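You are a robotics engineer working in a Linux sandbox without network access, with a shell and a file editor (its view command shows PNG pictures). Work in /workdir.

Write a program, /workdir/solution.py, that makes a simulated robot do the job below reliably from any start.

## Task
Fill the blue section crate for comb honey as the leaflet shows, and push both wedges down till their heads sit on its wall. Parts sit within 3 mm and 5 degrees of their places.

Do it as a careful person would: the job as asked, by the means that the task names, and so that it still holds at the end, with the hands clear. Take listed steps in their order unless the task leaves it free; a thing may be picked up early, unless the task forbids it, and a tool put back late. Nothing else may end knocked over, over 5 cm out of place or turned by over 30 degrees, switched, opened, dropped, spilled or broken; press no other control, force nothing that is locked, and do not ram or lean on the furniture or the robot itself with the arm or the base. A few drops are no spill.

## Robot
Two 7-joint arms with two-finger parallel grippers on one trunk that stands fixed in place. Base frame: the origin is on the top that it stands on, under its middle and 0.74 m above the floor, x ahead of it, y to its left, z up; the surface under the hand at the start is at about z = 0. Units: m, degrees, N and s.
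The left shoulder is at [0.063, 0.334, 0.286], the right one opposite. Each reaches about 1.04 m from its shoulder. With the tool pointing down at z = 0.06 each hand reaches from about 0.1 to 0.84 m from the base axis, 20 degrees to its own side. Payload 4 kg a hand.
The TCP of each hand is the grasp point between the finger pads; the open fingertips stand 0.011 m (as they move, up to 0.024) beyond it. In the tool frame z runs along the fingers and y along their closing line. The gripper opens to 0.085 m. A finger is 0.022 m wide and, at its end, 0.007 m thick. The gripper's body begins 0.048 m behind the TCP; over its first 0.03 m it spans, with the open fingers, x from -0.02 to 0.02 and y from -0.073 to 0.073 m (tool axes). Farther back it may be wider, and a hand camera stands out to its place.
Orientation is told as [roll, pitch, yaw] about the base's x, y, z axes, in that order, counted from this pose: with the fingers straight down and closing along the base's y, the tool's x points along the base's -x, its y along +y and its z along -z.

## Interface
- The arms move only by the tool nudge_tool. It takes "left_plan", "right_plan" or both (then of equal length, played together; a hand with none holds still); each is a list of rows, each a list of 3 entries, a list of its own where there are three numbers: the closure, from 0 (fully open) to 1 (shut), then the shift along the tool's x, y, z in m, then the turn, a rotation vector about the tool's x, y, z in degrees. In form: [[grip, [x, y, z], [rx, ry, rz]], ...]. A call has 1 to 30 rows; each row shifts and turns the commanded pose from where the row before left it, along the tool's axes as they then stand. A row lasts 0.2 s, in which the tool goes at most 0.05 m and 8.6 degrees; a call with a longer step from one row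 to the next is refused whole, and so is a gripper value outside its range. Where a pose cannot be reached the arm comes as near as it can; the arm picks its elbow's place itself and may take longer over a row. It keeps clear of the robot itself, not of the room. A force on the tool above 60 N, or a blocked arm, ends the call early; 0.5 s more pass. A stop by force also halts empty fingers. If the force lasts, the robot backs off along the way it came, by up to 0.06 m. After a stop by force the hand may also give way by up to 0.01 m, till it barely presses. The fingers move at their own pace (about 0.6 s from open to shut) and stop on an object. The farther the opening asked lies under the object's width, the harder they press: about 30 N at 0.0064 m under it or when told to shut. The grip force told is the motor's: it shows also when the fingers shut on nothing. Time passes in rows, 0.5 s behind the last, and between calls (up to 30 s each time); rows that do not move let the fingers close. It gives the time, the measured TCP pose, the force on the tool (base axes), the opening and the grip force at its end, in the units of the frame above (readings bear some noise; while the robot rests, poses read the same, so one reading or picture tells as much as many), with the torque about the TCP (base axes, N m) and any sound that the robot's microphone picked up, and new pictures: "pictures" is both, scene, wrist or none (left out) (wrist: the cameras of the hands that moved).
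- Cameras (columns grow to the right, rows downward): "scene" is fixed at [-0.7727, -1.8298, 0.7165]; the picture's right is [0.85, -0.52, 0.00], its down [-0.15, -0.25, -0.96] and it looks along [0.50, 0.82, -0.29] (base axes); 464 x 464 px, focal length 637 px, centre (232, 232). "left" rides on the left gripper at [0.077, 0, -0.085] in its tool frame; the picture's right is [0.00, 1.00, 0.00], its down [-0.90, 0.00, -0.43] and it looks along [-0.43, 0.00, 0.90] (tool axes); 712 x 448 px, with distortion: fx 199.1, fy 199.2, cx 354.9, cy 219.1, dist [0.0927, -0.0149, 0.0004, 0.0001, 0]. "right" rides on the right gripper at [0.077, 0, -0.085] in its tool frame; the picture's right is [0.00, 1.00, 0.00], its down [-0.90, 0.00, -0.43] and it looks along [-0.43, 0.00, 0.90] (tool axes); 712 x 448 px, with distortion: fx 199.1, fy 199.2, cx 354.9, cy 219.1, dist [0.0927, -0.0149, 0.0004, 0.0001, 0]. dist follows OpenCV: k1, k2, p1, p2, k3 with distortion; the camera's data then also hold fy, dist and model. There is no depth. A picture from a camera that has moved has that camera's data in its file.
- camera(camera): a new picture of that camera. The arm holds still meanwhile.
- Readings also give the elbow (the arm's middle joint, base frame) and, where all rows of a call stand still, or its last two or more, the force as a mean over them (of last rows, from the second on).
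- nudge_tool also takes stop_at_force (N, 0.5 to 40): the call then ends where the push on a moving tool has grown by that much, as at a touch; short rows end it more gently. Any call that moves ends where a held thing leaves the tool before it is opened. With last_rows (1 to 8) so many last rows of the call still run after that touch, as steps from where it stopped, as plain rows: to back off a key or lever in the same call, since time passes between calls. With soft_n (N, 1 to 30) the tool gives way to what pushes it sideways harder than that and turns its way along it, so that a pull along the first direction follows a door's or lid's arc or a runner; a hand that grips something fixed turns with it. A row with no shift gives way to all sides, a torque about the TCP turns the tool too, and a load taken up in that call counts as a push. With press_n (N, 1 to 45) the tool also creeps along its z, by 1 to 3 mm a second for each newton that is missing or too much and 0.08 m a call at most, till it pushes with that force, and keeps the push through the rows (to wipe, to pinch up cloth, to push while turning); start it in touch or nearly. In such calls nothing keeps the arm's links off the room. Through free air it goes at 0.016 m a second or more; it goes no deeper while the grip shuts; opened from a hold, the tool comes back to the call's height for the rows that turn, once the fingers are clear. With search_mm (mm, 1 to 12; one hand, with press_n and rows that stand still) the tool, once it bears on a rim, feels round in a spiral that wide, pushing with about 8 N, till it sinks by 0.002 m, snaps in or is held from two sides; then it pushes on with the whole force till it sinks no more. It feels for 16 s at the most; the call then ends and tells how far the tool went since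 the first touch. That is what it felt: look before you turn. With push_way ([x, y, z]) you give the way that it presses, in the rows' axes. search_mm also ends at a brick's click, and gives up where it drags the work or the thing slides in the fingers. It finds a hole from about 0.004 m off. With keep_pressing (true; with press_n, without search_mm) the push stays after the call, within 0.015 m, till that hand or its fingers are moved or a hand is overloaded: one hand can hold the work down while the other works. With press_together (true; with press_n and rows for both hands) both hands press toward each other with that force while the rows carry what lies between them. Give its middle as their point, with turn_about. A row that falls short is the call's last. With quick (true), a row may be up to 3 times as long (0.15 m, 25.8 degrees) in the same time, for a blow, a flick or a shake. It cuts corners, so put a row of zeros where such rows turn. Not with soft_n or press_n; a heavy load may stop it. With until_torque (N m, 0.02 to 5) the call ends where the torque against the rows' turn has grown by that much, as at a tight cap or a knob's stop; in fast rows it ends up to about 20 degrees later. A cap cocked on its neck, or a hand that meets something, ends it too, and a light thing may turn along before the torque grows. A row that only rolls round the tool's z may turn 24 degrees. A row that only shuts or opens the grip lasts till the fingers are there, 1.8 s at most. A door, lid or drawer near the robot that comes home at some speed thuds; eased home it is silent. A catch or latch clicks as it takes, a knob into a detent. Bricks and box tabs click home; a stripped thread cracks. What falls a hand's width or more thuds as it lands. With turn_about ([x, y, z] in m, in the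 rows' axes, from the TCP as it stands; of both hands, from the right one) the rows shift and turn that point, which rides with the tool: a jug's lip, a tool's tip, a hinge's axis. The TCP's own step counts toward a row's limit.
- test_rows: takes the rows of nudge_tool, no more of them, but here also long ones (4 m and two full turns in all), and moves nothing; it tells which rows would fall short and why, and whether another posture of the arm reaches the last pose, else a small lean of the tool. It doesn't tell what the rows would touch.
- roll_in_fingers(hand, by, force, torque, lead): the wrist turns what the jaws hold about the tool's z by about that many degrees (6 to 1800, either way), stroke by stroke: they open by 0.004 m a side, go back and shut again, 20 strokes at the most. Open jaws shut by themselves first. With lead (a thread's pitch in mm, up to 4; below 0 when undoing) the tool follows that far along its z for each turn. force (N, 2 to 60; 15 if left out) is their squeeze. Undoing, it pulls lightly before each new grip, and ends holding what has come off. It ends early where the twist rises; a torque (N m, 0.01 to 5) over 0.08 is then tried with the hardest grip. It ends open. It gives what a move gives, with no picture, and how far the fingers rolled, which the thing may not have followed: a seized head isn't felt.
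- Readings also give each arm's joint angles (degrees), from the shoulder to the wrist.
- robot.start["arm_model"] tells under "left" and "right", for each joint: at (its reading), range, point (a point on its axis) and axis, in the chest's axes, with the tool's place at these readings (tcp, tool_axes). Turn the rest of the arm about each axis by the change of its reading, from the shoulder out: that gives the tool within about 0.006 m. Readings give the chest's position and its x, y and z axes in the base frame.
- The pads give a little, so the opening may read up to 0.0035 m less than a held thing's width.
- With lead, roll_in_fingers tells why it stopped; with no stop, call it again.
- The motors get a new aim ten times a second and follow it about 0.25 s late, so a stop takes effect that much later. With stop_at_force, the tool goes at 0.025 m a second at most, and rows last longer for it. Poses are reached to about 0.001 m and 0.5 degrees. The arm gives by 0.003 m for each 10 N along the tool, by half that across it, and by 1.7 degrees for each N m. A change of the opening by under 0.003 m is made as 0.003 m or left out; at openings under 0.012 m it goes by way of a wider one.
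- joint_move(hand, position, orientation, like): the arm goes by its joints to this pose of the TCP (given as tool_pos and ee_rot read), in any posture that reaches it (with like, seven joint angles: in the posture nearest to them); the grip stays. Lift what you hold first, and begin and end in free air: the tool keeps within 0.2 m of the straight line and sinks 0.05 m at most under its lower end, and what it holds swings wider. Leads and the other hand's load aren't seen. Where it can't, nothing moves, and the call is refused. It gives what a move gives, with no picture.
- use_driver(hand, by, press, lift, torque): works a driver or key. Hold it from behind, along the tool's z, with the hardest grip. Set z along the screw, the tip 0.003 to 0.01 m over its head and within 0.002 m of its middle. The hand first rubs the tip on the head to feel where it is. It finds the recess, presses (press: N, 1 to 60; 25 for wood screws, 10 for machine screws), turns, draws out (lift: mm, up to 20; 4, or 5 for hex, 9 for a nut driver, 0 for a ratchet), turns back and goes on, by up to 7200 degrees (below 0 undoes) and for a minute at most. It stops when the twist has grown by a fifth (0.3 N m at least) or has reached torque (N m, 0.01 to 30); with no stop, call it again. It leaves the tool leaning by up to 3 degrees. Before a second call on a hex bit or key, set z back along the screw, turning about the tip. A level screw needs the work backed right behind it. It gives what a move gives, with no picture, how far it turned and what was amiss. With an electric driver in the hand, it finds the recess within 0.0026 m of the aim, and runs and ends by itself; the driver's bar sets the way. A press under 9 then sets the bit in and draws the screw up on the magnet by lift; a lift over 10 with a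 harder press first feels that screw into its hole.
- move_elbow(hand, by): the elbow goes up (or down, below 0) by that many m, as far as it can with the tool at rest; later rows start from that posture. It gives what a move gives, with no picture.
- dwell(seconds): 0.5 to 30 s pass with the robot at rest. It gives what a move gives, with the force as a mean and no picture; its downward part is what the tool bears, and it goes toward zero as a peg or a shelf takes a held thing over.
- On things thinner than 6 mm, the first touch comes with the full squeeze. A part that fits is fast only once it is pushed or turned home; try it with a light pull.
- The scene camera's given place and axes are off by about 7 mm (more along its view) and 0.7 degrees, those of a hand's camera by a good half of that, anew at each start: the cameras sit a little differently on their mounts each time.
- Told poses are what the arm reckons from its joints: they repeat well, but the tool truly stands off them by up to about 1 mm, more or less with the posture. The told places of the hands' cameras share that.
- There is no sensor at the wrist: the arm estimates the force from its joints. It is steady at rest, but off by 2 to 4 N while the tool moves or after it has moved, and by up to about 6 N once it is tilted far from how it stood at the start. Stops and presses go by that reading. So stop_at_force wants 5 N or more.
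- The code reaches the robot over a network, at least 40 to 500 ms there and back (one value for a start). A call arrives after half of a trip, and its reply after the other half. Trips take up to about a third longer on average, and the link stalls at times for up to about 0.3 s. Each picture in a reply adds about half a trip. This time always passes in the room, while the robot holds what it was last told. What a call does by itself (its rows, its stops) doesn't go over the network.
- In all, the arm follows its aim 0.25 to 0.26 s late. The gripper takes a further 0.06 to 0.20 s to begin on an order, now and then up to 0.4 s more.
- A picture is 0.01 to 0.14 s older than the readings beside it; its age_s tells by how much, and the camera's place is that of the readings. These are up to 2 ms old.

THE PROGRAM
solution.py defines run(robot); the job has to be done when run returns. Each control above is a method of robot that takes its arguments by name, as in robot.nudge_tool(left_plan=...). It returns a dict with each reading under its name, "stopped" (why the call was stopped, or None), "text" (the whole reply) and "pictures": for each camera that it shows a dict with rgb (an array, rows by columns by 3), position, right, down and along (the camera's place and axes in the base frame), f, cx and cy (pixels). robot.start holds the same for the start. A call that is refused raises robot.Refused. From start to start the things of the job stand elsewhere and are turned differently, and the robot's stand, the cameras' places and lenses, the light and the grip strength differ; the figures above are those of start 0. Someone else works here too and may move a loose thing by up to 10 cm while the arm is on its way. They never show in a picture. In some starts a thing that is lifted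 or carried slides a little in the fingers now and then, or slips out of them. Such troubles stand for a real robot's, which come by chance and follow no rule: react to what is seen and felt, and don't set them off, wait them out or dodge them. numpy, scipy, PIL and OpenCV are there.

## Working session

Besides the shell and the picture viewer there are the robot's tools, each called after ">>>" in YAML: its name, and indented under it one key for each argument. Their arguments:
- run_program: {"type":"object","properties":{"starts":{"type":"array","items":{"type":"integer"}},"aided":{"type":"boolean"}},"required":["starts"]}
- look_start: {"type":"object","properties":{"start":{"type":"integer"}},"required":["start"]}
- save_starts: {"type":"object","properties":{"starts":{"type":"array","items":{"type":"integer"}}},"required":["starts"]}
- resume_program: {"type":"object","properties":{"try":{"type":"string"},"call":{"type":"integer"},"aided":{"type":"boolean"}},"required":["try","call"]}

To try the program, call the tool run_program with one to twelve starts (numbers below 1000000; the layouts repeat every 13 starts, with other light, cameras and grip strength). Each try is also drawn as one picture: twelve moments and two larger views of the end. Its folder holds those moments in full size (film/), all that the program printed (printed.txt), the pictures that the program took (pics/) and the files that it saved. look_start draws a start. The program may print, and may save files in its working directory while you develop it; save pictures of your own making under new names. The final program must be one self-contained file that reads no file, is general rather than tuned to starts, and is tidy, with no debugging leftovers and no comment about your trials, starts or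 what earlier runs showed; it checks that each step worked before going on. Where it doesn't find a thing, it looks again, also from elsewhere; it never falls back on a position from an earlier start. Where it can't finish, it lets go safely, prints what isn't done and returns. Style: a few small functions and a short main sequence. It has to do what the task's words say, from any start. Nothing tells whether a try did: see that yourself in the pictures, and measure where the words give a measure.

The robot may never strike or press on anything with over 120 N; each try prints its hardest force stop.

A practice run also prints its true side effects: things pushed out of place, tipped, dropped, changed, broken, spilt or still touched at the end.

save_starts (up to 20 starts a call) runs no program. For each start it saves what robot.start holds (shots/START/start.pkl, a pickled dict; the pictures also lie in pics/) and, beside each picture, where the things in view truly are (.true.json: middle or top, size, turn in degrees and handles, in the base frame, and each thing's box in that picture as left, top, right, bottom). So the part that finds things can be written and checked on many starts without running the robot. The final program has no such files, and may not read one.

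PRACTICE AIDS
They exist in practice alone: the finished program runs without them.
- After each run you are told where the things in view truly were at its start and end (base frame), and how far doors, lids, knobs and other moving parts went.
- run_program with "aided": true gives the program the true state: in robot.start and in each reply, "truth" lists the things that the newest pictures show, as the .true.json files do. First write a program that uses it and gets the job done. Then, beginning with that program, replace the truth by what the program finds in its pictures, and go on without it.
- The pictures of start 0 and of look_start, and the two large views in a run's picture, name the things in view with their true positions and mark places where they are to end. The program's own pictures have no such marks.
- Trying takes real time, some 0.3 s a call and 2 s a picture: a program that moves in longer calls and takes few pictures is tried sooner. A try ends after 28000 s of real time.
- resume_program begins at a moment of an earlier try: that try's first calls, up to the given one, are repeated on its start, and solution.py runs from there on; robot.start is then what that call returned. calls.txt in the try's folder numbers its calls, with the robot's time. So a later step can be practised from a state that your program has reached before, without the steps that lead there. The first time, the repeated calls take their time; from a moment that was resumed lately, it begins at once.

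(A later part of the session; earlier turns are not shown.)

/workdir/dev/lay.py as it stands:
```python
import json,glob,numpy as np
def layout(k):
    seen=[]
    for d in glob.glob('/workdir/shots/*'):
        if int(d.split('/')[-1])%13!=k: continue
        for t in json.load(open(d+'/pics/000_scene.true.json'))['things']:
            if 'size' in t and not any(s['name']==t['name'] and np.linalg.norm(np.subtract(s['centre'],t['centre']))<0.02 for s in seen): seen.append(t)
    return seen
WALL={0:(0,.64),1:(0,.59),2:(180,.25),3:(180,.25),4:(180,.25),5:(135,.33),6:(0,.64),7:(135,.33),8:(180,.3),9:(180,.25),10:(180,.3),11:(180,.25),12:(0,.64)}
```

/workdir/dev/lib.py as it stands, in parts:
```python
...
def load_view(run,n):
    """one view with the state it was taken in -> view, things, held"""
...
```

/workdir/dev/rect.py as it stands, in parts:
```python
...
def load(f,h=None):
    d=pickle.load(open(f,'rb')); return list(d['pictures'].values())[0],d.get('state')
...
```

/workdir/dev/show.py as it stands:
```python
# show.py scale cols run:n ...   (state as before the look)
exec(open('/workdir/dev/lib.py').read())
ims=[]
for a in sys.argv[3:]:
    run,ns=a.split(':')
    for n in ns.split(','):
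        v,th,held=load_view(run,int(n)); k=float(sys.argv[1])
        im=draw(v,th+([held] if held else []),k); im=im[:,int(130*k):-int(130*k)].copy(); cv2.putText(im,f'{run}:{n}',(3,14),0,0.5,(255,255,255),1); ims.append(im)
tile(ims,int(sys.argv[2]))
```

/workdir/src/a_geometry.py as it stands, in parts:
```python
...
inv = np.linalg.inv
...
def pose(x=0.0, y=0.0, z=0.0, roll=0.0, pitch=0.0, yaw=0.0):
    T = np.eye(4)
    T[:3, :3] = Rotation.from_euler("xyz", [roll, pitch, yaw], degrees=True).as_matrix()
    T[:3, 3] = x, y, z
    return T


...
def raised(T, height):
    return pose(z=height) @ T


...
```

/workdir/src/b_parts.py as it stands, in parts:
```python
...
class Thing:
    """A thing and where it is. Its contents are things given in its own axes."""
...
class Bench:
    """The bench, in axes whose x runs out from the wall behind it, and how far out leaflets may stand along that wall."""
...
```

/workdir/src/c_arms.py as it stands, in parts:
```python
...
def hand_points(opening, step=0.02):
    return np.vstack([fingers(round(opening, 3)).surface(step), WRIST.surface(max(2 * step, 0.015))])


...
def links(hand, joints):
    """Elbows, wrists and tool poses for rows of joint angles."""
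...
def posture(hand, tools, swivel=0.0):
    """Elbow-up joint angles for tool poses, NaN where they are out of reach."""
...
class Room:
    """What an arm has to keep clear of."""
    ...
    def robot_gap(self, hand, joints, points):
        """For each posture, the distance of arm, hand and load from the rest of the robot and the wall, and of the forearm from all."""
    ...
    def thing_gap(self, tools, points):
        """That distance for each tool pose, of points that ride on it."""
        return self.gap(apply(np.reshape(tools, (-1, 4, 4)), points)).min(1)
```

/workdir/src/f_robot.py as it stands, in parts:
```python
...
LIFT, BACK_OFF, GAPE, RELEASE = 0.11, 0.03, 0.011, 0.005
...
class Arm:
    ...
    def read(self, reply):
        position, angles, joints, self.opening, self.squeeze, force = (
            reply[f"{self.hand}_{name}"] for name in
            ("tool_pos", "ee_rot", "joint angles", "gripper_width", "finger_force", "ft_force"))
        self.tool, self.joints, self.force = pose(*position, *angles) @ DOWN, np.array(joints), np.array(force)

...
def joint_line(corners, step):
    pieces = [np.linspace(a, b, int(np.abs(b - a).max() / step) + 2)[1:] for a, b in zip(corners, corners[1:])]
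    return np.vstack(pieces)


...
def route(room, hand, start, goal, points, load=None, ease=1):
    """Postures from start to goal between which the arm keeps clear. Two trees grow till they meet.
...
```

View /tmp/m.png

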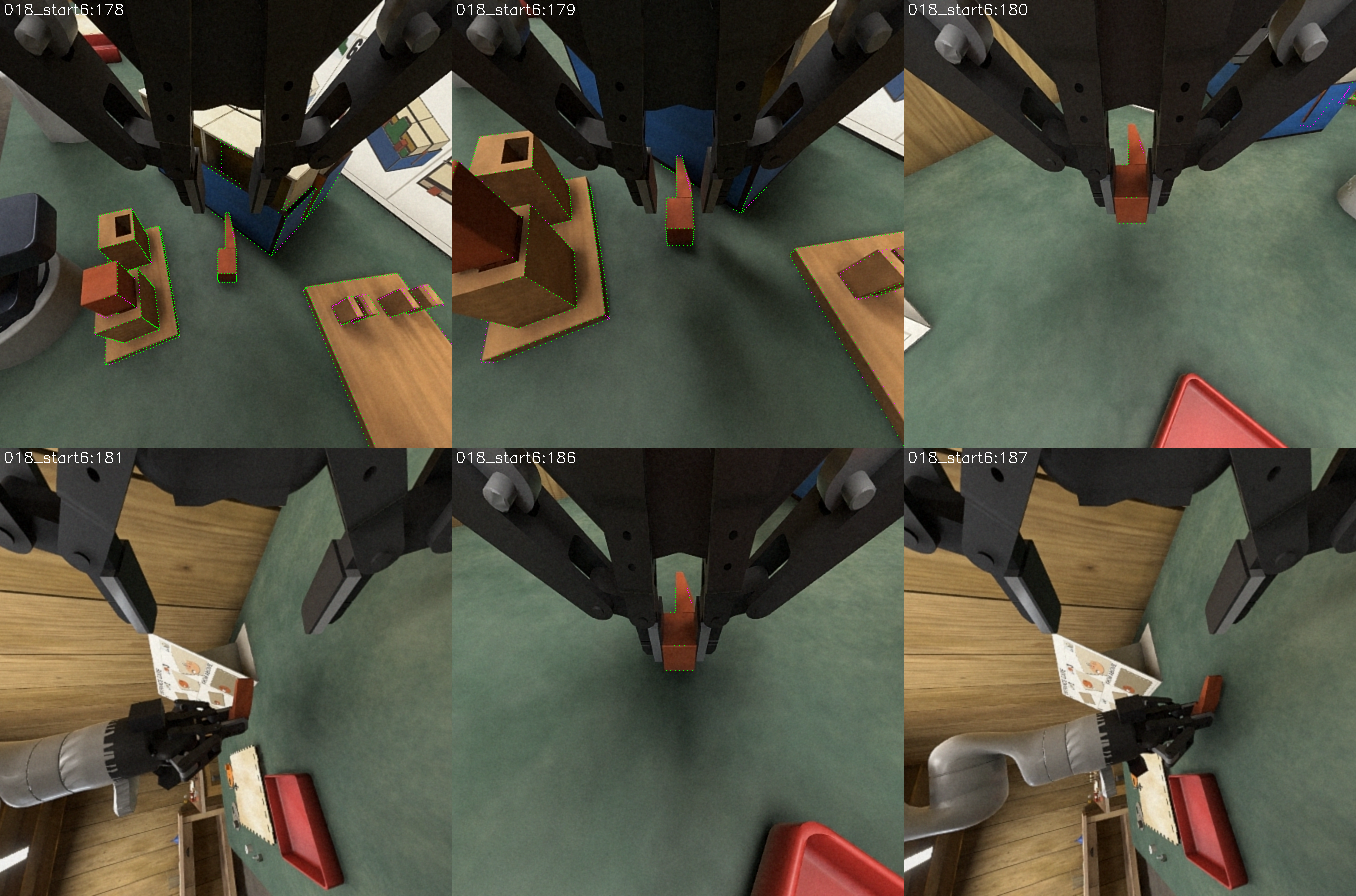

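```bash
cd /workdir && cat > /tmp/r.py <<'E'
exec(open('/workdir/dev/lib.py').read())
v,th,_=load_view('018_start6',179); d=v.d; v2,th2,held=load_view('018_start6',180); d2=v2.d
bench=Bench(*d['bench'])
a=d2['arms']['left']; load=Thing(*a['load'])
w=[t for t in th if t.kind=='wedge' and t.pose[2,2]<.5][0]
tool=raised(w.pose@inv(load.pose),LIFT); j=posture('left',tool)[0]; print(j, a['joints'])
room=Room(bench,th2,d['arms']['right']['joints']); pts=np.vstack([hand_points(0.02),load.points])
r=route(room,'left',j,np.array([-59,21,0,118,-13,46,-57.]),pts,load)
for p,q in zip(r,r[1:]):
    L=joint_line([p,q],2); T=links('left',L)[2]; print(p.round(),q.round()); print((room.thing_gap(T,pts)*1000).round()); print((room.robot_gap('left',L,pts)*1000).round())
print('start gap',room.thing_gap(tool,pts))
room=Room(bench,th2+[held],a['joints']); pts=hand_points(0.085)
r=route(room,'right',d['arms']['right']['joints'],np.array([61,53,0,100,-144,54,-115.]),pts)
for p,q in zip(r,r[1:]):
    L=joint_line([p,q],4); T=links('right',L)[2]; print(p.round(),q.round()); print((room.thing_gap(T,pts)*1000).round()); print((room.robot_gap('right',L,pts)*1000).round())
E
OMP_NUM_THREADS=1 python /tmp/r.py
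```

```text
[ 75.987  29.822  -0.    101.814   7.644  56.704  33.739] [-59.   20.6   0.4 118.  -12.8  46.1 -56.3]
[ 76.  30.  -0. 102.   8.  57.  34.] [ 76.  28.   0. 100.   7.  60.  34.]
[ 7. 17.]
[119. 124.]
[ 76.  28.   0. 100.   7.  60.  34.] [74. 31. 21. 97. -1. 53. 91.]
[16. 16. 15. 15. 14. 14. 13. 13. 12. 12. 12. 12. 12. 11. 11. 11. 11. 11. 12. 12. 12. 12. 13. 13. 14. 14. 15. 15. 16.]
[127. 130. 134. 138. 141. 145. 149. 151. 154. 156. 159. 162. 165. 168. 171. 174. 177. 181. 184. 188. 192. 191. 191. 186. 182. 178. 174. 170. 166.]
[74. 31. 21. 97. -1. 53. 91.] [ 11.  17.  41. 127. -13.  51.  15.]
[ 16.  16.  16.  21.  31.  29.  29.  29.  34.  29.  25.  23.  20.  17.  16.  15.  15.  16.  18.  15.  12.   9.   7.   6.   6.   7.  21.  24.  69.  71. 114. 119. 119. 119. 119. 119. 119. 119. 118.]
[155. 145. 136. 127. 119. 112. 105.  98.  92.  87.  82.  78.  75.  72.  70.  68.  67.  66.  66.  67.  67.  69.  71.  73.  94. 150. 153. 158. 164. 171. 172. 165. 158. 152. 146. 139. 133. 128. 122.]
[ 11.  17.  41. 127. -13.  51.  15.] [-59.  21.   0. 118. -13.  46. -57.]
[118. 117. 116. 115. 115. 114. 113. 112. 112. 111. 110. 110. 109. 108. 108. 107. 107. 106. 106. 106. 105. 105. 105. 105. 105. 105. 105. 105. 105. 105. 106. 106. 106. 107. 108. 108.]
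[124. 127. 130. 132. 135. 138. 141. 145. 148. 151. 155. 159. 162. 166. 169. 170. 171. 172. 172. 173. 174. 174. 175. 176. 176. 177. 178. 178. 179. 180. 180. 181. 182. 182. 183. 184.]
start gap [0.004]
[-83.  -2.   7. 102.   0.  80.  -0.] [  61.    0.    0.  100. -144.   54. -115.]
[326. 296. 260. 225. 191. 160. 132. 122. 135. 152. 155. 159. 180. 172. 172. 182. 190. 198. 208. 218. 229. 242. 255. 269. 282. 293. 304. 313. 319. 326. 334. 342. 367. 384. 397. 417. 428.]
[195. 197. 201. 207. 214. 214. 214. 214. 192. 166. 143. 122. 106.  92.  82.  75.  72.  71.  74.  79.  87.  95. 107. 120. 136. 152. 170. 189. 210. 215. 215. 215. 215. 215. 216. 213. 193.]
[  61.    0.    0.  100. -144.   54. -115.] [  61.   53.    0.  100. -144.   54. -115.]
[400. 369. 337. 315. 295. 266. 242. 221. 202. 185. 168. 152. 138. 123.]
[167. 140. 120. 109. 105.  87.  73.  65.  64.  65.  70.  76.  76.  48.]
```

```bash
cd /workdir && awk -F'[][]' '$2>=1039 && $2<=1100' runs/018_start4/log.txt | cut -c1-330; grep -m2 'stock:' runs/018_start4/log.txt | cut -c1-400; awk -F'[][]' '$2>=68 && $2<=130' runs/018_start4/log.txt | cut -c1-200
```

```text
[1039]   travel right [-90.  -1.  -0. 102.  -0.  80.  -0.] off [20. -1. 20.  1.  1. -0. -1.]
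[1039]   stock: section [ 0.372 -0.551 -0.001] 75 | section [ 0.067 -0.468 -0.   ] 73 | section [ 0.362 -0.284 -0.001] 137 | section [ 0.21  -0.563 -0.   ] 4 | follower [ 0.133 -0.045  0.01 ] 71 | wedge rack [ 0.339 -0.077 -0.   ] 58 | wedge [ 0.319 -0.106  0.009] 58 | wedge [ 0.356 -0.046  0.01 ] 59 | board rack [ 0.156 -0.053 
[1039] PLAN a section of the back row [0.054 0.037 0.005] w48 right effort 8.6 part [ 0.21  -0.563 -0.   ] grasp [0.032 0.    0.109] z [-0.342  0.    -0.94 ] x [ 0.94  -0.    -0.342] real 1528 cpu 255 MB 410
[1062]   grip 59.0 -> 59.2 0.1N
[1064]   travel right [-38.  15.   0. 110.  14.  70.  35.] off [-1.  0. -1. -0.  0.  0. -0.]
[1065]   v112 sec 0.84 moved 0.2 -0.0 0.1 -0.0 0.0 -0.1
[1065]   v112 sec 0.84 moved 0.2 -0.0 0.1 -0.0 0.0 -0.1
[1070]   feel True off 0.8 -0.2 0.1 -0.2 -0.2 -0.4 F [-2.8 -0.8  0.2]
[1071]   v113 sec 0.83 moved -0.6 0.0 -0.1 -0.0 0.1 0.0
[1071]   v113 sec 0.84 moved -0.6 0.0 -0.1 -0.0 0.1 0.0
[1073]   feel True off 0.2 0.2 0.3 0.4 0.2 0.0 F [-1.8  0.9  0.8]
[1074]   grip 40.0 -> 47.5 22.9N
[1077]   feel True off -0.3 0.1 -0.6 -0.0 0.1 -0.0 F [-1.8 -0.3 -1.4]
[1078] TROUBLE no room for the right arm
[1080]   feel True off -0.2 -0.5 0.2 -0.0 0.0 0.0 F [-2.3  0.4  0.1]
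[1082]   travel right [-38.  15.   0. 110.  14.  70.  35.] off [ 0.  0.  0. -0.  0. -0. -0.]
[1083]   grip 85.0 -> 85.2 0.0N
[1094]   travel left [  69.   27.    0.  102.  -45.   15. -138.] off [ 1.  0.  1.  0. -1.  0.  1.]
[1095]   v114+ sec 0.75 at -284.6 4.8 110.5 0.5 -0.2 85.6 moved 0.2 -0.1 0.0 -0.1 0.2 0.0 | cra 0.81 
[1095]   v114+ sec 0.75 at -284.6 4.8 110.5 0.5 -0.2 85.6 moved 0.5 -0.1 0.1 -0.1 0.2 0.0 | cra 0.81 
[1095]   v114+ sec 0.75 at -284.5 4.4 110.7 0.1 0.2 85.6 moved 0.8 -0.1 0.4 -0.1 -0.3 0.0 | cra 0.81 
[1098]   feel True off 0.8 -0.2 1.1 0.2 -0.1 -0.0 F [-1.2  0.  -0.1]
[1099]   v116+ sec 0.76 at -284.3 4.0 58.6 -0.0 -0.2 85.6 moved 0.2 -0.1 -0.1 -0.0 0.0 -0.1 | cra 0.80 
[1099]   v116+ sec 0.76 at -284.3 3.9 58.6 -0.0 -0.2 85.6 moved 0.4 -0.1 -0.2 -0.0 0.0 -0.1 | cra 0.80 
[1099]   v116+ sec 0.76 at -284.2 3.6 58.8 -0.4 0.2 85.6 moved 0.8 -0.1 0.1 -0.0 -0.5 -0.1 | cra 0.80 
[68]   stock: crate [ 0.207 -0.338  0.002] 93 | section [ 0.373 -0.55   0.001] 75 | section [ 0.067 -0.468  0.001] 73 | section [ 0.362 -0.284  0.001] 137 | section [ 0.21  -0.563  0.   ] 4 | separator [ 0.18  -0.062  0.011] 71 | follower [ 0.133 -0.045  0.012] 71 | wedge rack [ 0.339 -0.077  0.001] 58 | wedge [ 0.319 -0.106  0.011] 58 | wedge [ 0.356 -0.046  0.011] 59 | board rack [ 0.156 -0.054 
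[302]   stock: section [ 0.372 -0.55   0.001] 75 | section [ 0.067 -0.468  0.001] 73 | section [ 0.362 -0.285  0.   ] 137 | section [ 0.21  -0.563  0.001] 4 | follower [ 0.132 -0.046  0.011] 71 | wedge rack [ 0.339 -0.077  0.001] 58 | wedge [ 0.318 -0.106  0.011] 59 | wedge [ 0.355 -0.046  0.011] 59 | board rack [ 0.156 -0.054  0.001] 71 | crate [ 0.175 -0.28   0.001] 98 | separator [ 0.227 -0.105
[68]   travel right [-90.  -1.  -0. 102.  -0.  80.  -0.] off [ 4. -0.  4.  0.  0.  0.  0.]
[68]   stock: crate [ 0.207 -0.338  0.002] 93 | section [ 0.373 -0.55   0.001] 75 | section [ 0.067 -0.468  0.001] 73 | section [ 0.362 -0.284  0.001] 137 | section [ 0.21  -0.563  0.   ] 4 | separato
[68] PLAN the separator [0.    0.011 0.013] w3 left effort 7.2 part [ 0.18  -0.062  0.011] grasp [0.085 0.    0.071] z [ 0.  0. -1.] x [-1.  0.  0.] real 98 cpu 11 MB 319
[79]   grip 14.0 -> 13.9 0.1N
[86]   travel left [ 65.  13.   0. 115.  -0.  52.  44.] off [-3.  0. -4. -0.  1.  0. -1.]
[87]   v12 sep 0.76 moved -0.2 0.8 -0.0 0.0 0.0 -0.2
[87]   v12 sep 0.76 moved -0.3 0.8 -0.0 0.0 0.0 -0.2
[91]   feel True off 0.0 -0.7 0.2 -0.2 0.2 -0.2 F [-0.8 -2.6  0.2]
[92]   v13 sep 0.77 moved -1.1 -0.0 -0.0 0.0 0.0 -0.1
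[92]   v13 sep 0.51 moved -0.9 2.3 -0.1 0.0 0.0 -1.5
[94]   feel True off -0.4 0.1 0.7 0.2 0.1 -0.0 F [ 1.2 -3.  -1.7]
[96]   grip -5.0 -> 2.9 23.9N
[98]   feel True off 0.4 0.4 -0.5 -0.1 -0.1 0.0 F [-0.4 -2.9  0.4]
[102]   travel left [73. 37. -1. 76.  0. 68. 19.] off [ 0. -0.  1.  0. -1. -0.  1.]
[102] DROP separator [ 0.206 -0.276  0.162]
[106] TROUBLE did not fall
[107]   feel True off -0.3 -0.3 0.1 0.0 -0.0 -0.0 F [ 0.1 -0.2  0.9]
[110]   travel left [ 65.  13.   0. 115.  -0.  52.  44.] off [-3.  0. -3. -0.  1.  0. -1.]
[111]   grip 85.0 -> 85.2 0.1N
[116]   travel right [-12.  31.  -0. 104. -10. 106. -19.] off [-1.  0. -2. -0.  0. -0. -1.]
[117]   v14+ sep 0.31 at 278.0 17.2 122.8 -0.1 -0.4 -21.0 moved -0.0 0.1 -0.4 -0.1 -0.2 0.2 | cra 0.19 
[117]   v14+ sep 0.36 at 278.8 13.5 122.8 -0.1 -0.2 -21.9 moved 1.0 0.1 1.5 -0.1 0.0 -0.2 | cra 0.18 
[117]   v14+ sep 0.43 at 267.7 18.8 119.3 -1.2 -6.0 -21.7 moved -11.8 0.0 -3.5 -0.1 -5.9 -0.2 | cra 0.20 
[117]   v14+ sep 0.43 at 267.7 19.2 119.5 -1.2 -6.3 -21.6 moved -11.8 0.1 -0.5 -0.1 -6.1 -0.1 | cra 0.21 
[117]   v14+ sep 0.44 at 266.9 20.1 115.8 0.3 1.7 -21.2 moved -12.7 0.1 2.7 -0.1 2.0 0.3 | cra 0.19 
[117]   v14+ sep 0.33 at 264.7 23.5 141.7 1.0 5.1 -20.5 moved -8.1 0.0 7.4 0.0 -2.5 0.5 | cra 0.19 
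[117]   v14+ sep 0.37 at 265.8 20.5 126.3 -0.0 -0.3 -21.8 moved -6.6 0.2 -0.3 -0.0 -8.0 -0.3 | cra 0.20 
[117]   v14+ sep 0.41 at 282.1 13.9 108.2 -2.2 -11.9 -21.2 moved -5.3 -0.0 0.1 -0.0 -3.8 0.2 | cra 0.20 
[117]   v14+ sep 0.51 at 273.9 17.8 103.2 -1.5 -7.7 -20.7 moved -13.8 0.1 3.1 -0.0 0.5 0.6 | cra 0.21 
[117]   v14+ sep 0.33 at 266.8 19.3 147.7 0.7 3.1 -21.7 moved -0.3 -0.1 1.8 0.1 -12.6 -0.1 | cra 0.20 
[117]   v14+ sep 0.36 at 264.9 20.7 142.8 1.7 8.2 -20.9 moved -3.0 0.0 3.2 0.0 -7.4 0.5 | cra 0.19 
[117]   v14+ sep 0.46 at 295.8 10.5 97.7 -2.5 -12.8 -20.5 moved -1.1 -0.1 -1.9 -0.1 3.4 0.7 | cra 0.21 
[117]   v14+ sep 0.46 at 295.9 10.2 97.5 -2.5 -12.7 -20.5 moved 0.9 -0.1 4.8 -0.1 3.4 0.7 | cra 0.21 
[117]   v14+ sep 0.29 at 257.3 23.2 167.6 4.3 22.2 -21.1 moved -7.1 -0.0 1.4 0.0 -3.3 0.2 | cra 0.19 
[117]   v14+ sep 0.29 at 259.5 24.3 169.6 2.7 14.0 -21.5 moved -8.1 0.0 9.8 -0.0 -11.5 -0.3 | cra 0.21 
[117]   v14+ sep 0.38 at 309.8 2.5 90.8 -4.0 -20.9 -20.6 moved 0.1 -0.0 2.1 0.1 5.1 0.8 | cra 0.21 
[117]   v14+ sep 0.34 at 309.4 3.0 86.0 -4.2 -22.0 -20.4 moved 0.7 -0.1 4.4 0.0 4.0 0.9 | cra 0.19 
[117]   v14+ sep 0.28 at 254.4 25.1 193.1 7.8 40.7 -20.1 moved -11.3 0.2 1.2 -0.2 3.5 0.4 | cra 0.19 
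[117]   v14+ sep 0.37 at 254.9 24.2 185.7 6.8 34.8 -20.5 moved -10.7 0.0 1.1 -0.0 -2.5 0.3 | cra 0.20 
[117]   v14+ sep 0.35 at 323.1 -0.1 80.8 -6.4 -33.9 -19.7 moved -4.6 -0.1 3.7 0.2 4.0 0.9 | cra 0.21 
[117]   v14+ sep 0.32 at 331.6 -6.3 76.7 -7.4 -38.4 -20.1 moved 4.4 -0.1 1.1 0.1 -0.6 0.7 | cra 0.20 
[121]   feel True off 0.8 -0.3 0.6 0.1 -0.1 -0.1 F [ 1.5 -3.   1.2]
[122]   v16+ sep 0.44 at 276.1 16.1 71.4 0.4 -0.9 -22.0 moved -0.2 -0.5 -0.5 0.5 -0.6 -0.1 | cra 0.20 
[122]   v16+ sep 0.40 at 273.8 17.0 68.2 -0.7 -3.5 -22.1 moved -2.1 -0.0 -1.9 -0.1 -3.4 -0.3 | cra 0.19 
[122]   v16+ sep 0.46 at 274.5 20.0 69.8 -0.2 -3.3 -21.5 moved -2.2 -0.5 -2.0 0.4 -3.1 -0.3 | cra 0.16 
[122]   v16+ sep 0.46 at 274.4 19.7 69.5 -0.1 -3.1 -21.6 moved -2.3 -0.5 0.7 0.4 -2.9 -0.3 | cra 0.17 
[122]   v16+ sep 0.46 at 273.5 19.5 69.6 -0.2 -3.2 -21.7 moved -3.5 -0.5 7.8 0.4 -3.0 -0.4 | cra 0.17 
[122]   v16+ sep 0.44 at 267.4 20.2 84.3 1.9 7.3 -22.3 moved -2.6 -0.5 0.3 0.3 -0.3 -0.4 | cra 0.19 
[122]   v16+ sep 0.44 at 267.0 20.5 85.1 1.9 7.3 -22.3 moved -3.9 -0.5 7.5 0.3 -0.3 -0.5 | cra 0.19 
[122]   v16+ sep 0.40 at 278.2 17.7 56.5 -1.5 -10.1 -21.5 moved -7.7 -0.4 2.0 0.5 -1.9 -0.3 | cra 0.18 
[122]   v16+ sep 0.39 at 280.6 17.0 53.0 -0.3 -4.2 -21.5 moved -4.4 -0.5 5.2 0.6 4.0 -0.3 | cra 0.17 
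[122]   v16+ sep 0.30 at 265.5 20.8 101.5 4.0 17.2 -22.4 moved 0.8 -0.5 2.5 0.4 1.8 -0.6 | cra 0.19 
[122]   v16+ sep 0.35 at 269.1 20.8 92.5 2.9 12.6 -22.1 moved 4.9 -0.6 2.5 0.3 -3.0 -0.7 | cra 0.18 
[122]   v16+ sep 0.35 at 291.6 11.5 49.5 -3.2 -18.6 -21.4 moved -3.2 -0.5 6.8 0.6 -2.5 -0.2 | cra 0.18 
[122]   v16+ sep 0.30 at 291.6 12.1 38.0 -2.9 -13.9 -21.7 moved -4.6 0.1 2.8 -0.0 2.1 -0.4 | cra 0.17 
[122]   v16+ sep 0.31 at 258.3 25.0 117.0 5.6 26.0 -22.0 moved -1.2 -0.3 -2.2 0.4 0.6 -0.7 | cra 0.19 
[122]   v16+ sep 0.30 at 262.5 22.6 113.0 5.2 24.0 -22.2 moved 1.3 -0.4 2.2 0.3 -1.4 -0.7 | cra 0.17 
[122]   v16+ sep 0.31 at 297.6 11.0 36.2 -5.7 -28.3 -21.3 moved -11.4 0.3 10.9 -0.1 -2.5 -0.5 | cra 0.17 
[122]   v16+ sep 0.31 at 301.6 8.4 25.8 -5.1 -25.6 -21.5 moved -9.1 0.2 5.8 0.1 0.3 -0.4 | cra 0.19 
[122]   v16+ sep 0.33 at 262.8 22.8 155.4 7.6 36.6 -21.8 moved -5.4 -0.1 10.8 0.2 -0.6 -0.7 | cra 0.19 
[122]   v16+ sep 0.31 at 255.6 26.9 141.3 8.0 38.9 -21.6 moved -6.9 -0.1 0.9 0.3 1.7 -0.9 | cra 0.18 
[122]   v16+ sep 0.30 at 337.0 -6.0 28.5 -8.5 -45.5 -21.6 moved 8.7 -0.3 2.6 0.2 -7.7 -1.6 | cra 0.17 
[122]   v16+ sep 0.33 at 323.7 -1.1 15.1 -8.4 -44.2 -20.7 moved -6.2 -0.5 6.4 0.3 -6.6 -0.7 | cra 0.18 
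[125]   STOP left stopped in row 5 (left hand): the force on the tool changed by as much as was asked; the commanded pose now lies on the row's line, as far along as the tool got tool [0.216 0.032 0.1
[125]   feel False off 0.3 0.1 -4.9 -0.1 -0.0 0.1 F [ 0.2 -2.8  0.7]
[126]   grip 8.2 -> 7.9 0.0N
[128]   feel True off -0.2 0.9 -1.1 -0.0 -0.0 0.0 F [ 0.1 -0.9 -0.7]
```

```bash
cd /workdir && grep 'stock:' runs/018_start11/log.txt | cut -c1-560 | head -5; awk -F'[][]' '$2>=1195 && $2<=1302' runs/018_start11/log.txt | grep -E 'misfit|STOP|TROUBLE' | cut -c1-120;  OMP_NUM_THREADS=1 python dev/show.py 1 3 018_start11:23,25,26,113,115,119
```

```text
[80]   stock: crate [0.222 0.247 0.001] 87 | section [ 0.229  0.027 -0.   ] 104 | section [ 0.076  0.194 -0.   ] 126 | section [0.389 0.331 0.   ] 22 | section [ 0.396  0.171 -0.   ] 99 | separator [0.237 0.569 0.013] 105 | follower [0.19  0.556 0.01 ] 105 | wedge rack [0.347 0.469 0.   ] 89 | wedge [0.344 0.434 0.01 ] 88 | wedge [0.345 0.504 0.01 ] 90 | board rack [0.214 0.562 0.   ] 105
[1054]   stock: crate [0.222 0.246 0.   ] 87 | section [ 0.229  0.026 -0.   ] 104 | section [ 0.076  0.192 -0.   ] 126 | section [ 0.389  0.33  -0.   ] 22 | section [ 0.396  0.17  -0.   ] 99 | follower [0.189 0.556 0.01 ] 105 | wedge rack [ 0.347  0.468 -0.   ] 89 | wedge [0.344 0.433 0.009] 90 | board rack [ 0.214  0.562 -0.001] 105 | wedge [ 0.251 -0.37   0.018] 86 TILT 90
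[1195]   stock: crate [ 0.222  0.246 -0.   ] 87 | section [ 0.229  0.026 -0.001] 104 | section [ 0.076  0.192 -0.   ] 126 | section [ 0.398  0.167 -0.001] 97 | follower [0.189 0.555 0.01 ] 105 | wedge rack [ 0.346  0.469 -0.   ] 89 | wedge [0.344 0.433 0.01 ] 90 | board rack [ 0.213  0.562 -0.001] 105 | wedge [ 0.254 -0.371  0.017] 87 TILT 90 | section [ 0.076  0.192 -0.   ] -54
[1452]   stock: crate [0.222 0.246 0.   ] 87 | section [ 0.229  0.026 -0.   ] 105 | section [ 0.398  0.167 -0.   ] 97 | follower [0.189 0.555 0.01 ] 105 | wedge rack [0.346 0.469 0.   ] 89 | wedge [0.344 0.434 0.01 ] 90 | board rack [ 0.213  0.562 -0.   ] 105 | wedge [ 0.255 -0.372  0.017] 87 TILT 90 | section [ 0.229  0.026 -0.   ] -75 | section [ 0.229  0.026 -0.   ] -75
[1648]   stock: crate [ 0.221  0.246 -0.   ] 87 | section [ 0.23   0.026 -0.   ] 104 | section [ 0.398  0.167 -0.   ] 97 | follower [0.189 0.556 0.01 ] 105 | wedge rack [0.346 0.469 0.   ] 89 | wedge [0.344 0.434 0.01 ] 89 | board rack [ 0.213  0.562 -0.001] 105 | wedge [ 0.253 -0.372  0.016] 87 TILT 90 | section [ 0.23   0.026 -0.   ] -76 | section [ 0.231  0.026 -0.   ] -76
[1249]   misfit 1.3: -0.5 -0.2 -0.0 0.4 0.2 -0.2
[1251]   misfit 1.2: -0.5 0.8 -0.5 0.4 0.3 -0.2
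[1256]   misfit 1.2: 1.0 -0.2 0.3 -0.1 -0.3 0.2
[1259]   misfit 11.7: 6.9 0.1 5.5 0.0 -4.2 0.4
[1265]   misfit 2.2: -0.5 -0.4 -1.6 -0.4 0.3 -0.0
[1267]   misfit 1.1: 0.5 0.6 -0.3 0.1 -0.4 -0.1
[1272]   misfit 0.6: -0.2 -0.0 0.3 0.2 0.1 -0.0
[1275]   misfit 12.7: 8.1 0.3 5.1 -0.1 -4.9 0.3
[1281]   misfit 0.7: -0.6 0.2 -0.2 -0.0 0.1 -0.1
[1283]   misfit 1.1: 0.2 -0.8 -0.1 0.1 0.1 -0.1
[1288]   misfit 1.2: -0.2 0.7 0.6 0.1 0.1 0.3
[1291]   misfit 11.5: 6.5 -0.6 5.6 -0.1 -4.2 0.1
[1297] TROUBLE the section doesn't go in
[1302] TROUBLE no room for the right arm
```

View /tmp/m.png

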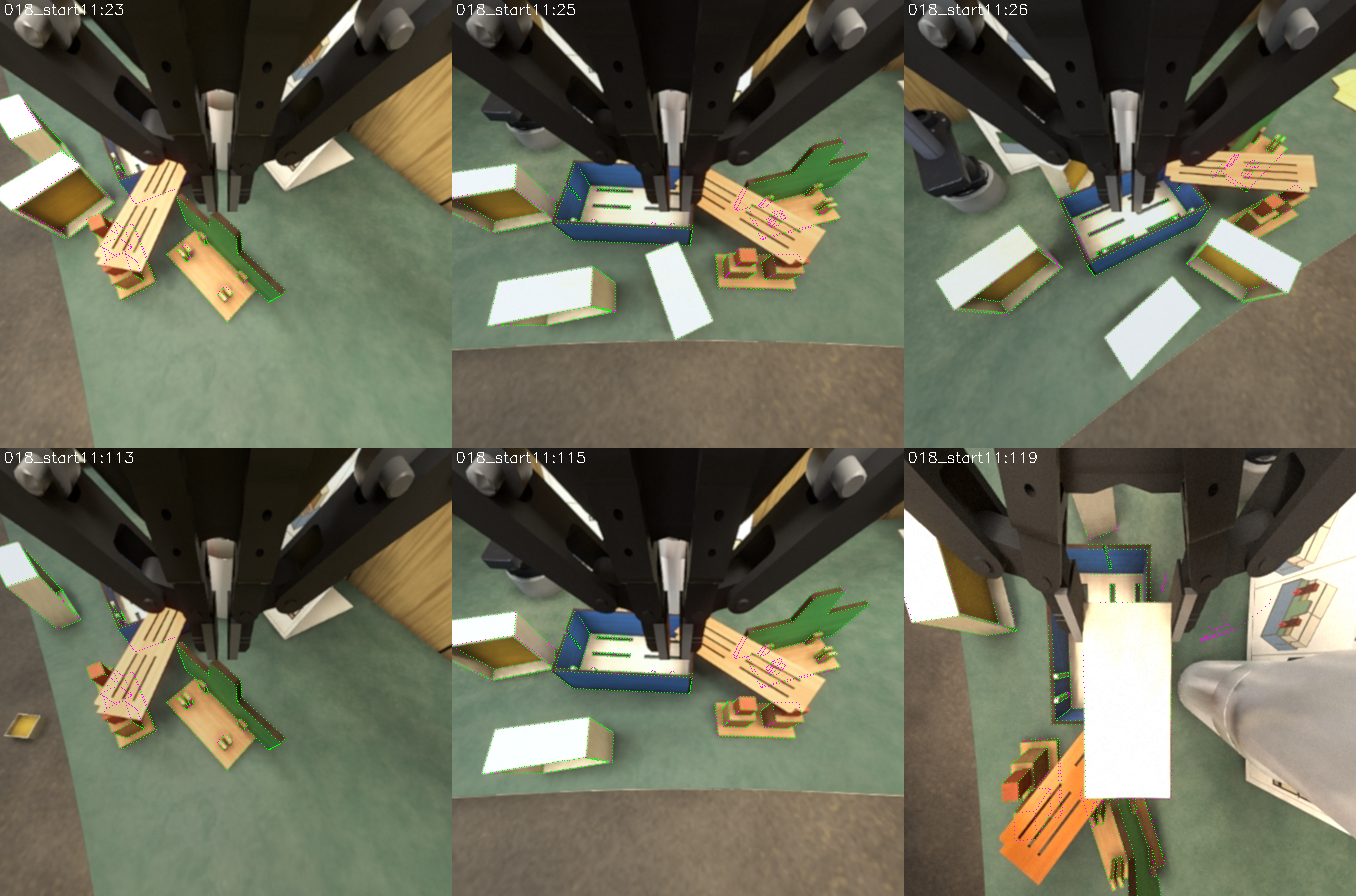

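```bash
cd /workdir && s(){ echo "== $1"; awk -F'[][]' -v a=$2 -v b=$3 '$2>=a && $2<=b' runs/$1/log.txt | cut -c1-175 | awk '{k=$2 $3; c[k]++; if (c[k]<=3 || $2!~/^v/) print}'; }; s 018_start0 1225 1345; s 018_start0 735 765; s 018_start4 384 500 | head -40
```

```text
== 018_start0
[1225]   grip 16.0 -> 24.0 29.1N
[1228]   feel True off 0.2 -0.2 0.3 -0.0 0.0 -0.0 F [ 0.6 -0.6 -0.1]
[1238]   travel right [-26.   0.  -0. 129.  -0.  51.  26.] off [-0.  0. -0.  0.  0. -0.  0.]
[1239]   grip 85.0 -> 84.8 0.1N
[1250]   travel left [  59.   32.   -0.  122. -128.   42.   32.] off [ 0. -0.  1.  0. -0. -0. -0.]
[1251]   v189+ cra 0.63 moved 0.0 0.8 -0.6 0.6 -0.0 -0.2
[1251]   v189+ cra 0.63 moved -0.0 0.8 -0.5 0.6 -0.0 -0.2
[1251]   v189+ cra 0.63 moved -0.0 -7.1 -0.6 0.6 -0.0 -0.2
[1251]   v189+ wed 0.72 at -64.3 -65.6 120.6 -1.3 -0.1 0.1 moved 0.3 -0.5 0.1 -0.2 -0.0 -0.1 | cra 0.63 
[1251]   v189+ wed 0.74 at -64.1 -65.9 121.0 -1.6 -0.0 0.1 moved 0.4 -1.4 0.4 -0.5 0.0 -0.0 | cra 0.64 
[1251]   v189+ wed 0.74 at -64.3 -65.9 120.8 -1.6 -0.1 0.1 moved 0.3 -1.4 0.3 -0.5 -0.0 -0.0 | cra 0.63 
[1251]   misfit 2.3: 0.7 -2.1 0.6 -1.3 -0.1 0.1
[1253]   feel True off 0.2 0.4 -0.8 -0.0 0.0 -0.0 F [-0.6 -2.3 -0.3]
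[1254]   v191+ cra 0.62 moved 0.1 0.4 0.2 0.4 0.0 -0.0
[1254]   v191+ cra 0.62 moved 0.1 0.4 0.2 0.4 0.0 -0.0
[1254]   v191+ cra 0.62 moved 0.1 -7.6 0.2 0.4 0.0 -0.0
[1254]   v191+ wed 0.72 at -65.0 -63.7 120.8 -0.1 0.0 -0.0 moved 0.1 -0.2 0.0 0.0 -0.0 -0.1 | cra 0.63 
[1254]   v191+ wed 0.72 at -65.0 -63.8 121.0 -0.1 0.0 -0.0 moved 0.1 -0.6 0.2 -0.0 -0.0 -0.0 | cra 0.63 
[1254]   v191+ wed 0.72 at -65.0 -63.8 120.9 -0.1 0.0 0.0 moved 0.1 -0.5 0.1 -0.0 -0.0 -0.0 | cra 0.63 
[1254]   misfit 0.9: 0.0 -0.2 0.8 -0.1 0.0 -0.0
[1259]   feel True off 0.3 -0.5 0.7 -0.0 0.2 0.0 F [ 0.1 -2.1 -0.1]
[1260]   v193+ cra 0.62 moved 0.0 0.2 0.3 0.2 0.0 0.0
[1260]   v193+ cra 0.61 moved 0.0 0.5 0.2 0.3 0.0 -0.0
[1260]   v193+ cra 0.62 moved 0.0 -7.8 0.3 0.2 0.0 0.0
[1260]   v193+ wed 0.65 at -64.5 -57.3 80.3 -0.1 -0.1 -0.0 moved -0.0 -0.2 -0.1 0.3 -0.1 -0.0 | cra 0.64 
[1260]   v193+ wed 0.68 at -64.6 -57.3 80.0 -0.2 -0.1 -0.0 moved -0.0 -0.5 -0.5 0.2 -0.1 -0.0 | cra 0.64 
[1260]   v193+ wed 0.66 at -64.5 -57.7 81.7 -0.4 0.0 0.0 moved -0.0 -0.9 1.3 -0.0 0.0 0.0 | cra 0.63 
[1260]   misfit 1.4: 0.5 -1.1 -0.7 -0.1 -0.1 -0.0
[1264]   feel True off -0.4 0.7 -0.4 0.3 0.1 0.0 F [-0.3 -0.2 -0.7]
[1265]   v195+ cra 0.67 moved -0.1 -0.1 0.1 -0.3 0.0 0.2
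[1265]   v195+ cra 0.67 moved -0.1 -0.1 0.1 -0.3 0.0 0.2
[1265]   v195+ wed 0.57 at -65.3 -58.6 51.2 0.7 -0.2 -0.2 moved 0.1 0.0 -0.3 0.2 0.0 0.0 | cra 0.67 
[1265]   v195+ wed 0.64 at -65.3 -57.7 48.7 -0.0 -0.2 -0.2 moved 0.1 0.9 -3.2 -0.4 0.0 -0.0 | cra 0.67 
[1265]   v195+ wed 0.64 at -65.3 -57.5 48.8 0.2 -0.2 -0.2 moved 0.1 1.0 -3.0 -0.3 0.0 -0.0 | cra 0.67 
[1265]   misfit 35.1: -0.3 28.0 -20.1 21.3 -0.2 -0.2
[1277]   feel True off -0.3 -0.3 0.1 -0.1 -0.3 0.1 F [-0.4 -0.8 -0.5]
[1278]   v197+ cra 0.53 moved -1.1 -3.1 -0.2 -0.2 0.3 1.3
[1278]   v197+ cra 0.64 moved -0.8 -3.8 0.2 0.4 0.1 1.4
[1278]   v197+ cra 0.64 moved -0.7 -11.8 0.2 0.4 0.1 1.4
[1278]   v197+ wed 0.32 at -65.6 -56.2 120.1 -0.4 -0.1 -1.5 moved -0.0 -0.0 -0.0 0.2 -0.0 0.0 | cra 0.64 
[1278]   v197+ wed 0.37 at -65.5 -54.2 120.5 1.2 -0.1 -1.6 moved 0.0 2.1 0.4 1.7 0.0 -0.0 | cra 0.64 
[1278]   v197+ wed 0.46 at -65.4 -47.9 118.5 5.2 -0.2 -1.6 moved -0.0 8.3 -1.6 5.7 0.0 -0.0 | cra 0.64 
[1278] TROUBLE lost sight of the wedge in the hand
[1284]   feel True off 0.0 0.3 0.3 -0.1 0.0 -0.0 F [ 0.5 -2.3 -0.1]
[1295]   travel left [-90.  -1.  -0. 102.  -0.  80.   0.] off [5. 0. 6. 0. 0. 0. 0.]
[1311]   travel right [ -78.    6.    0.  123.    0.   51. -107.] off [ 3. -0.  4.  0. -1. -0.  1.]
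[1312]   grip 85.0 -> 84.8 0.0N
[1322]   travel left [  47.   45.    0.  124. -111.   76. -118.] off [-2.  0. -3. -0.  0. -2.  1.]
[1323]   v199+ wed 0.41 at -238.5 85.5 100.6 -19.6 1.4 -7.3 moved -0.1 0.2 0.1 -0.1 -0.1 -0.0 | cra 0.72 
[1323]   v199+ wed 0.35 at -238.5 85.6 95.1 -17.7 1.3 -7.3 moved -0.1 -1.6 -4.8 -2.0 -0.1 -0.0 | cra 0.72 
[1323]   v199+ wed 0.36 at -238.5 85.3 95.1 -17.8 1.3 -7.3 moved -0.1 -1.3 -5.0 -1.9 -0.1 -0.0 | cra 0.72 
[1328]   feel True off 0.6 -0.9 0.1 0.2 0.2 -0.0 F [-0.7 -1.2 -1.1]
[1330]   v201+ wed 0.31 at -236.9 108.7 69.0 0.2 0.2 -5.4 moved -0.2 0.2 0.1 -0.2 -0.1 0.0 | cra 0.71 
[1330]   v201+ wed 0.31 at -236.2 109.3 68.9 1.0 0.3 -5.4 moved -0.3 -0.4 0.2 -0.9 -0.2 0.0 | cra 0.71 
[1330]   v201+ wed 0.32 at -236.8 109.4 68.9 0.9 0.2 -5.4 moved -0.2 -0.3 0.0 -0.9 -0.1 0.0 | cra 0.71 
[1334]   feel True off -0.6 0.1 0.3 -0.3 -0.1 -0.2 F [-0.3 -1.5 -1.3]
[1335]   v203+ wed 0.34 at -235.6 106.7 45.4 -0.1 -0.2 -5.3 moved -0.2 0.2 0.0 -0.2 -0.1 -0.0 | cra 0.74 
[1335]   v203+ wed 0.39 at -235.2 109.9 40.1 2.6 -0.3 -5.4 moved -0.2 -2.6 -5.3 -2.9 -0.1 -0.0 | cra 0.74 
[1335]   v203+ wed 0.40 at -235.2 110.1 39.7 3.0 -0.3 -5.3 moved -0.2 -2.9 -5.6 -3.3 -0.1 -0.0 | cra 0.74 
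[1339]   STOP right stopped in row 5 (right hand): the force on the tool changed by as much as was asked; the commanded pose now lies on the row's line, as far along as the to
[1339]   feel False off 4.3 -0.4 -12.6 -0.2 -0.1 -0.1 F [-0.3 -0.5  0.3]
[1340]   grip 29.0 -> 28.8 0.2N
[1342]   feel True off -0.4 0.7 0.3 0.0 -0.1 -0.0 F [-0.1 -0.6 -1.1]
== 018_start0
[736]   feel True off -0.2 0.6 0.5 -0.2 0.1 -0.1 F [-0.9  0.2 -1.3]
[737]   v110+ sec 0.72 at 333.6 -198.3 59.7 0.1 0.0 42.7 moved -0.0 0.7 -0.8 0.6 0.1 -0.4 | cra 0.00 
[737]   v110+ sec 0.63 at 332.7 -197.1 60.2 0.5 -0.0 42.7 moved 0.1 2.2 -0.3 1.0 -0.1 -0.3 | cra 0.00 
[737]   v110+ sec 0.73 at 332.7 -197.1 58.4 0.3 0.0 42.7 moved 0.0 2.2 -2.1 0.8 -0.0 -0.3 | cra 0.00 
[739]   feel True off 0.0 0.6 -0.1 0.0 0.2 0.2 F [-1.1 -0.9 -0.9]
[740]   v112+ sec 0.75 at 332.5 -197.4 37.5 0.2 0.1 42.6 moved -0.0 0.4 -0.5 0.1 0.0 -0.1 | cra 0.00 
[740]   v112+ sec 0.75 at 331.9 -196.8 36.7 0.3 0.1 42.6 moved -0.0 1.2 -1.2 0.2 -0.0 -0.1 | cra 0.00 
[740]   v112+ sec 0.75 at 332.0 -196.8 36.7 0.3 0.1 42.6 moved -0.0 1.2 -1.2 0.2 -0.0 -0.1 | cra 0.00 
[742]   feel True off 0.6 0.2 0.3 0.4 0.1 -0.1 F [-1.8  0.6 -1.3]
[744]   v114+ sec 0.77 at 331.7 -198.0 9.9 -0.1 0.4 42.6 moved -0.0 0.3 -0.3 -0.0 0.0 0.0 | cra 0.00 
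[744]   v114+ sec 0.77 at 331.3 -197.6 9.3 -0.1 0.4 42.6 moved -0.0 0.9 -0.9 0.0 -0.0 0.0 | cra 0.00 
[744]   v114+ sec 0.76 at 331.3 -197.6 9.3 -0.1 0.4 42.6 moved -0.0 0.9 -0.9 0.0 -0.0 0.0 | cra 0.00 
[745]   feel True off -0.4 0.2 0.2 -0.1 -0.3 -0.4 F [-2.2 -0.6 -1.5]
[746]   grip 8.2 -> 8.0 0.1N
[748]   feel True off 0.1 0.0 -0.2 0.1 -0.0 0.1 F [-2.   0.5 -1.2]
[749] PLAN a section of the front row [-0.054 -0.015  0.005] w48 right effort 4.6 part [ 0.413 -0.038  0.   ] grasp [0.    0.    0.107] z [ 0.  0. -1.] x [-1.  0.  0.] real 10
[749] TROUBLE no free way for the left arm
[763]   TEXT left hand out of reach, approached as far as the arm can: row 23 (row 23: the arm would meet the other arm; short by 0.003 m and 0.0 degrees)
[763] TROUBLE the left arm stopped short: None
[764]   feel True off 0.0 0.0 -0.0 -0.0 -0.0 -0.0 F [ 0.3 -0.4 -0.1]
[764] STOCK
== 018_start4
[384] PLAN the separator [0.    0.011 0.013] w3 left effort 17.7 part [ 0.352 -0.321  0.111] grasp [0.093 0.    0.073] z [-0.342  0.    -0.94 ] x [-0.94   0.     0.342] real 5
[392]   travel right [-90.  -1.  -0. 102.  -0.  80.  -0.] off [ 7. -0.  7.  0.  0.  0.  0.]
[393]   grip 14.0 -> 13.9 0.0N
[403]   travel left [  29.   76.   -0.   52.  -87.   93. -142.] off [ 0.  0.  1. -1. -0.  1. -0.]
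[404]   v45 sep 0.49 moved 2.6 2.2 -3.7 0.6 -0.5 0.0
[404]   v45 sep 0.83 moved 1.5 1.4 2.4 0.0 -0.4 -0.0
[408]   feel True off -0.1 -0.0 0.3 0.0 -0.2 0.0 F [ 0.2 -0.3  0.6]
[409]   v46 sep 0.82 moved 10.7 0.6 -24.2 -0.0 1.8 0.0
[409]   v46 sep 0.82 moved 10.5 0.6 -23.8 -0.0 2.0 0.0
[412]   feel True off -0.3 -0.3 -0.2 -0.0 -0.3 0.0 F [ 2.4 -1.4 -0.3]
[414]   grip -5.0 -> 2.9 24.0N
[417]   feel True off 0.1 0.0 -0.1 -0.1 -0.0 0.1 F [ 2.  -0.6  0.5]
[438]   travel left [ 79.  24.  -0. 104.  -2.  32.   4.] off [-1.  0. -1. -0.  1.  0. -1.]
[439]   grip 85.0 -> 85.2 0.0N
[443]   travel right [-23.  45.  -0.  98.  -8. 100.  62.] off [-1.  0. -1. -0.  0. -0. -0.]
[444]   v47+ cra 0.81 moved -0.4 -0.8 -0.1 0.0 -0.0 -0.1
[444]   v47+ cra 0.81 moved -0.4 -0.8 -0.1 0.0 -0.0 -0.1
[444]   v47+ sep 0.44 at -1.2 11.5 113.5 0.3 -1.4 0.4 moved -0.3 0.2 1.8 0.2 -1.5 0.0 | cra 0.80 
[444]   v47+ sep 0.37 at -2.0 11.4 111.3 0.2 -0.3 0.4 moved -1.5 0.1 1.4 0.2 -0.5 0.1 | cra 0.81 
[444]   v47+ sep 0.46 at -11.2 11.7 113.8 0.5 -1.6 0.4 moved -10.6 0.3 3.8 0.4 -1.8 0.1 | cra 0.81 
[444] TROUBLE lost sight of the separator in the hand
[449]   feel True off 0.1 -0.1 -0.4 0.0 0.0 -0.0 F [-0.1 -0.9 -2.1]
[453]   travel right [-90.  -1.  -0. 102.  -0.  80.  -0.] off [ 8. -0.  8.  0. -0.  0.  1.]
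[475]   travel left [  29.   76.   -0.   52.  -87.   93. -142.] off [ 0.  0.  1.  0. -1.  1.  0.]
[476]   grip 85.0 -> 85.2 0.1N
[480]   travel right [-20.   6.   0. 107. -11.  72.  58.] off [-3.  0. -3. -0.  0. -0. -0.]
[481]   v49+ sep 0.32 at -37.4 -178.5 196.8 77.8 53.6 53.6 moved 0.1 -0.6 1.3 0.3 -0.1 0.0 | cra 0.71 
[481]   v49+ sep 0.30 at -38.3 -178.5 196.2 78.1 53.7 53.3 moved 0.6 -0.0 2.7 -0.0 -0.2 0.0 | cra 0.71 
[481]   v49+ sep 0.33 at -36.9 -180.5 196.3 77.7 54.5 54.2 moved 1.9 -0.1 4.4 0.0 -1.3 0.0 | cra 0.71 
[486]   feel True off -0.1 0.3 0.7 0.1 -0.1 0.0 F [ 2.8 -0.4 -0.9]
[487]   v51+ sep 0.38 at -86.4 -173.3 169.9 77.6 54.3 53.7 moved -0.2 -0.2 1.1 0.2 -1.5 -0.0 | cra 0.66 
[487]   v51+ sep 0.39 at -86.2 -172.6 169.6 77.6 54.2 53.8 moved -1.0 -0.2 3.0 0.1 -1.8 0.0 | cra 0.66 
[487]   v51+ sep 0.44 at -83.1 -163.6 169.7 77.6 54.2 54.0 moved -10.5 -0.4 2.6 0.1 -1.9 0.1 | cra 0.68 
[490]   feel True off 0.1 -0.1 -1.2 -0.1 -0.1 -0.4 F [ 2.9 -0.3  0. ]
[492]   v53+ sep 0.39 at -85.3 -174.1 147.1 77.7 53.8 54.2 moved -0.2 -0.2 1.0 0.1 -1.5 -0.0 | cra 0.71 
[492]   v53+ sep 0.39 at -85.9 -176.0 146.6 77.8 53.8 54.3 moved 1.6 -0.0 3.0 0.1 -1.9 0.1 | cra 0.71 
[492]   v53+ sep 0.45 at -81.9 -164.5 147.0 77.7 53.7 54.4 moved -10.5 -0.2 2.5 0.1 -1.9 0.1 | cra 0.72 
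[495]   feel True off 0.8 0.7 0.3 -0.0 0.0 0.2 F [2.4 0.3 2.3]
[496]   v55+ sep 0.42 at -86.2 -172.2 117.2 77.8 54.2 53.5 moved -0.2 0.1 0.8 -0.1 -1.5 -0.1 | cra 0.72 
```

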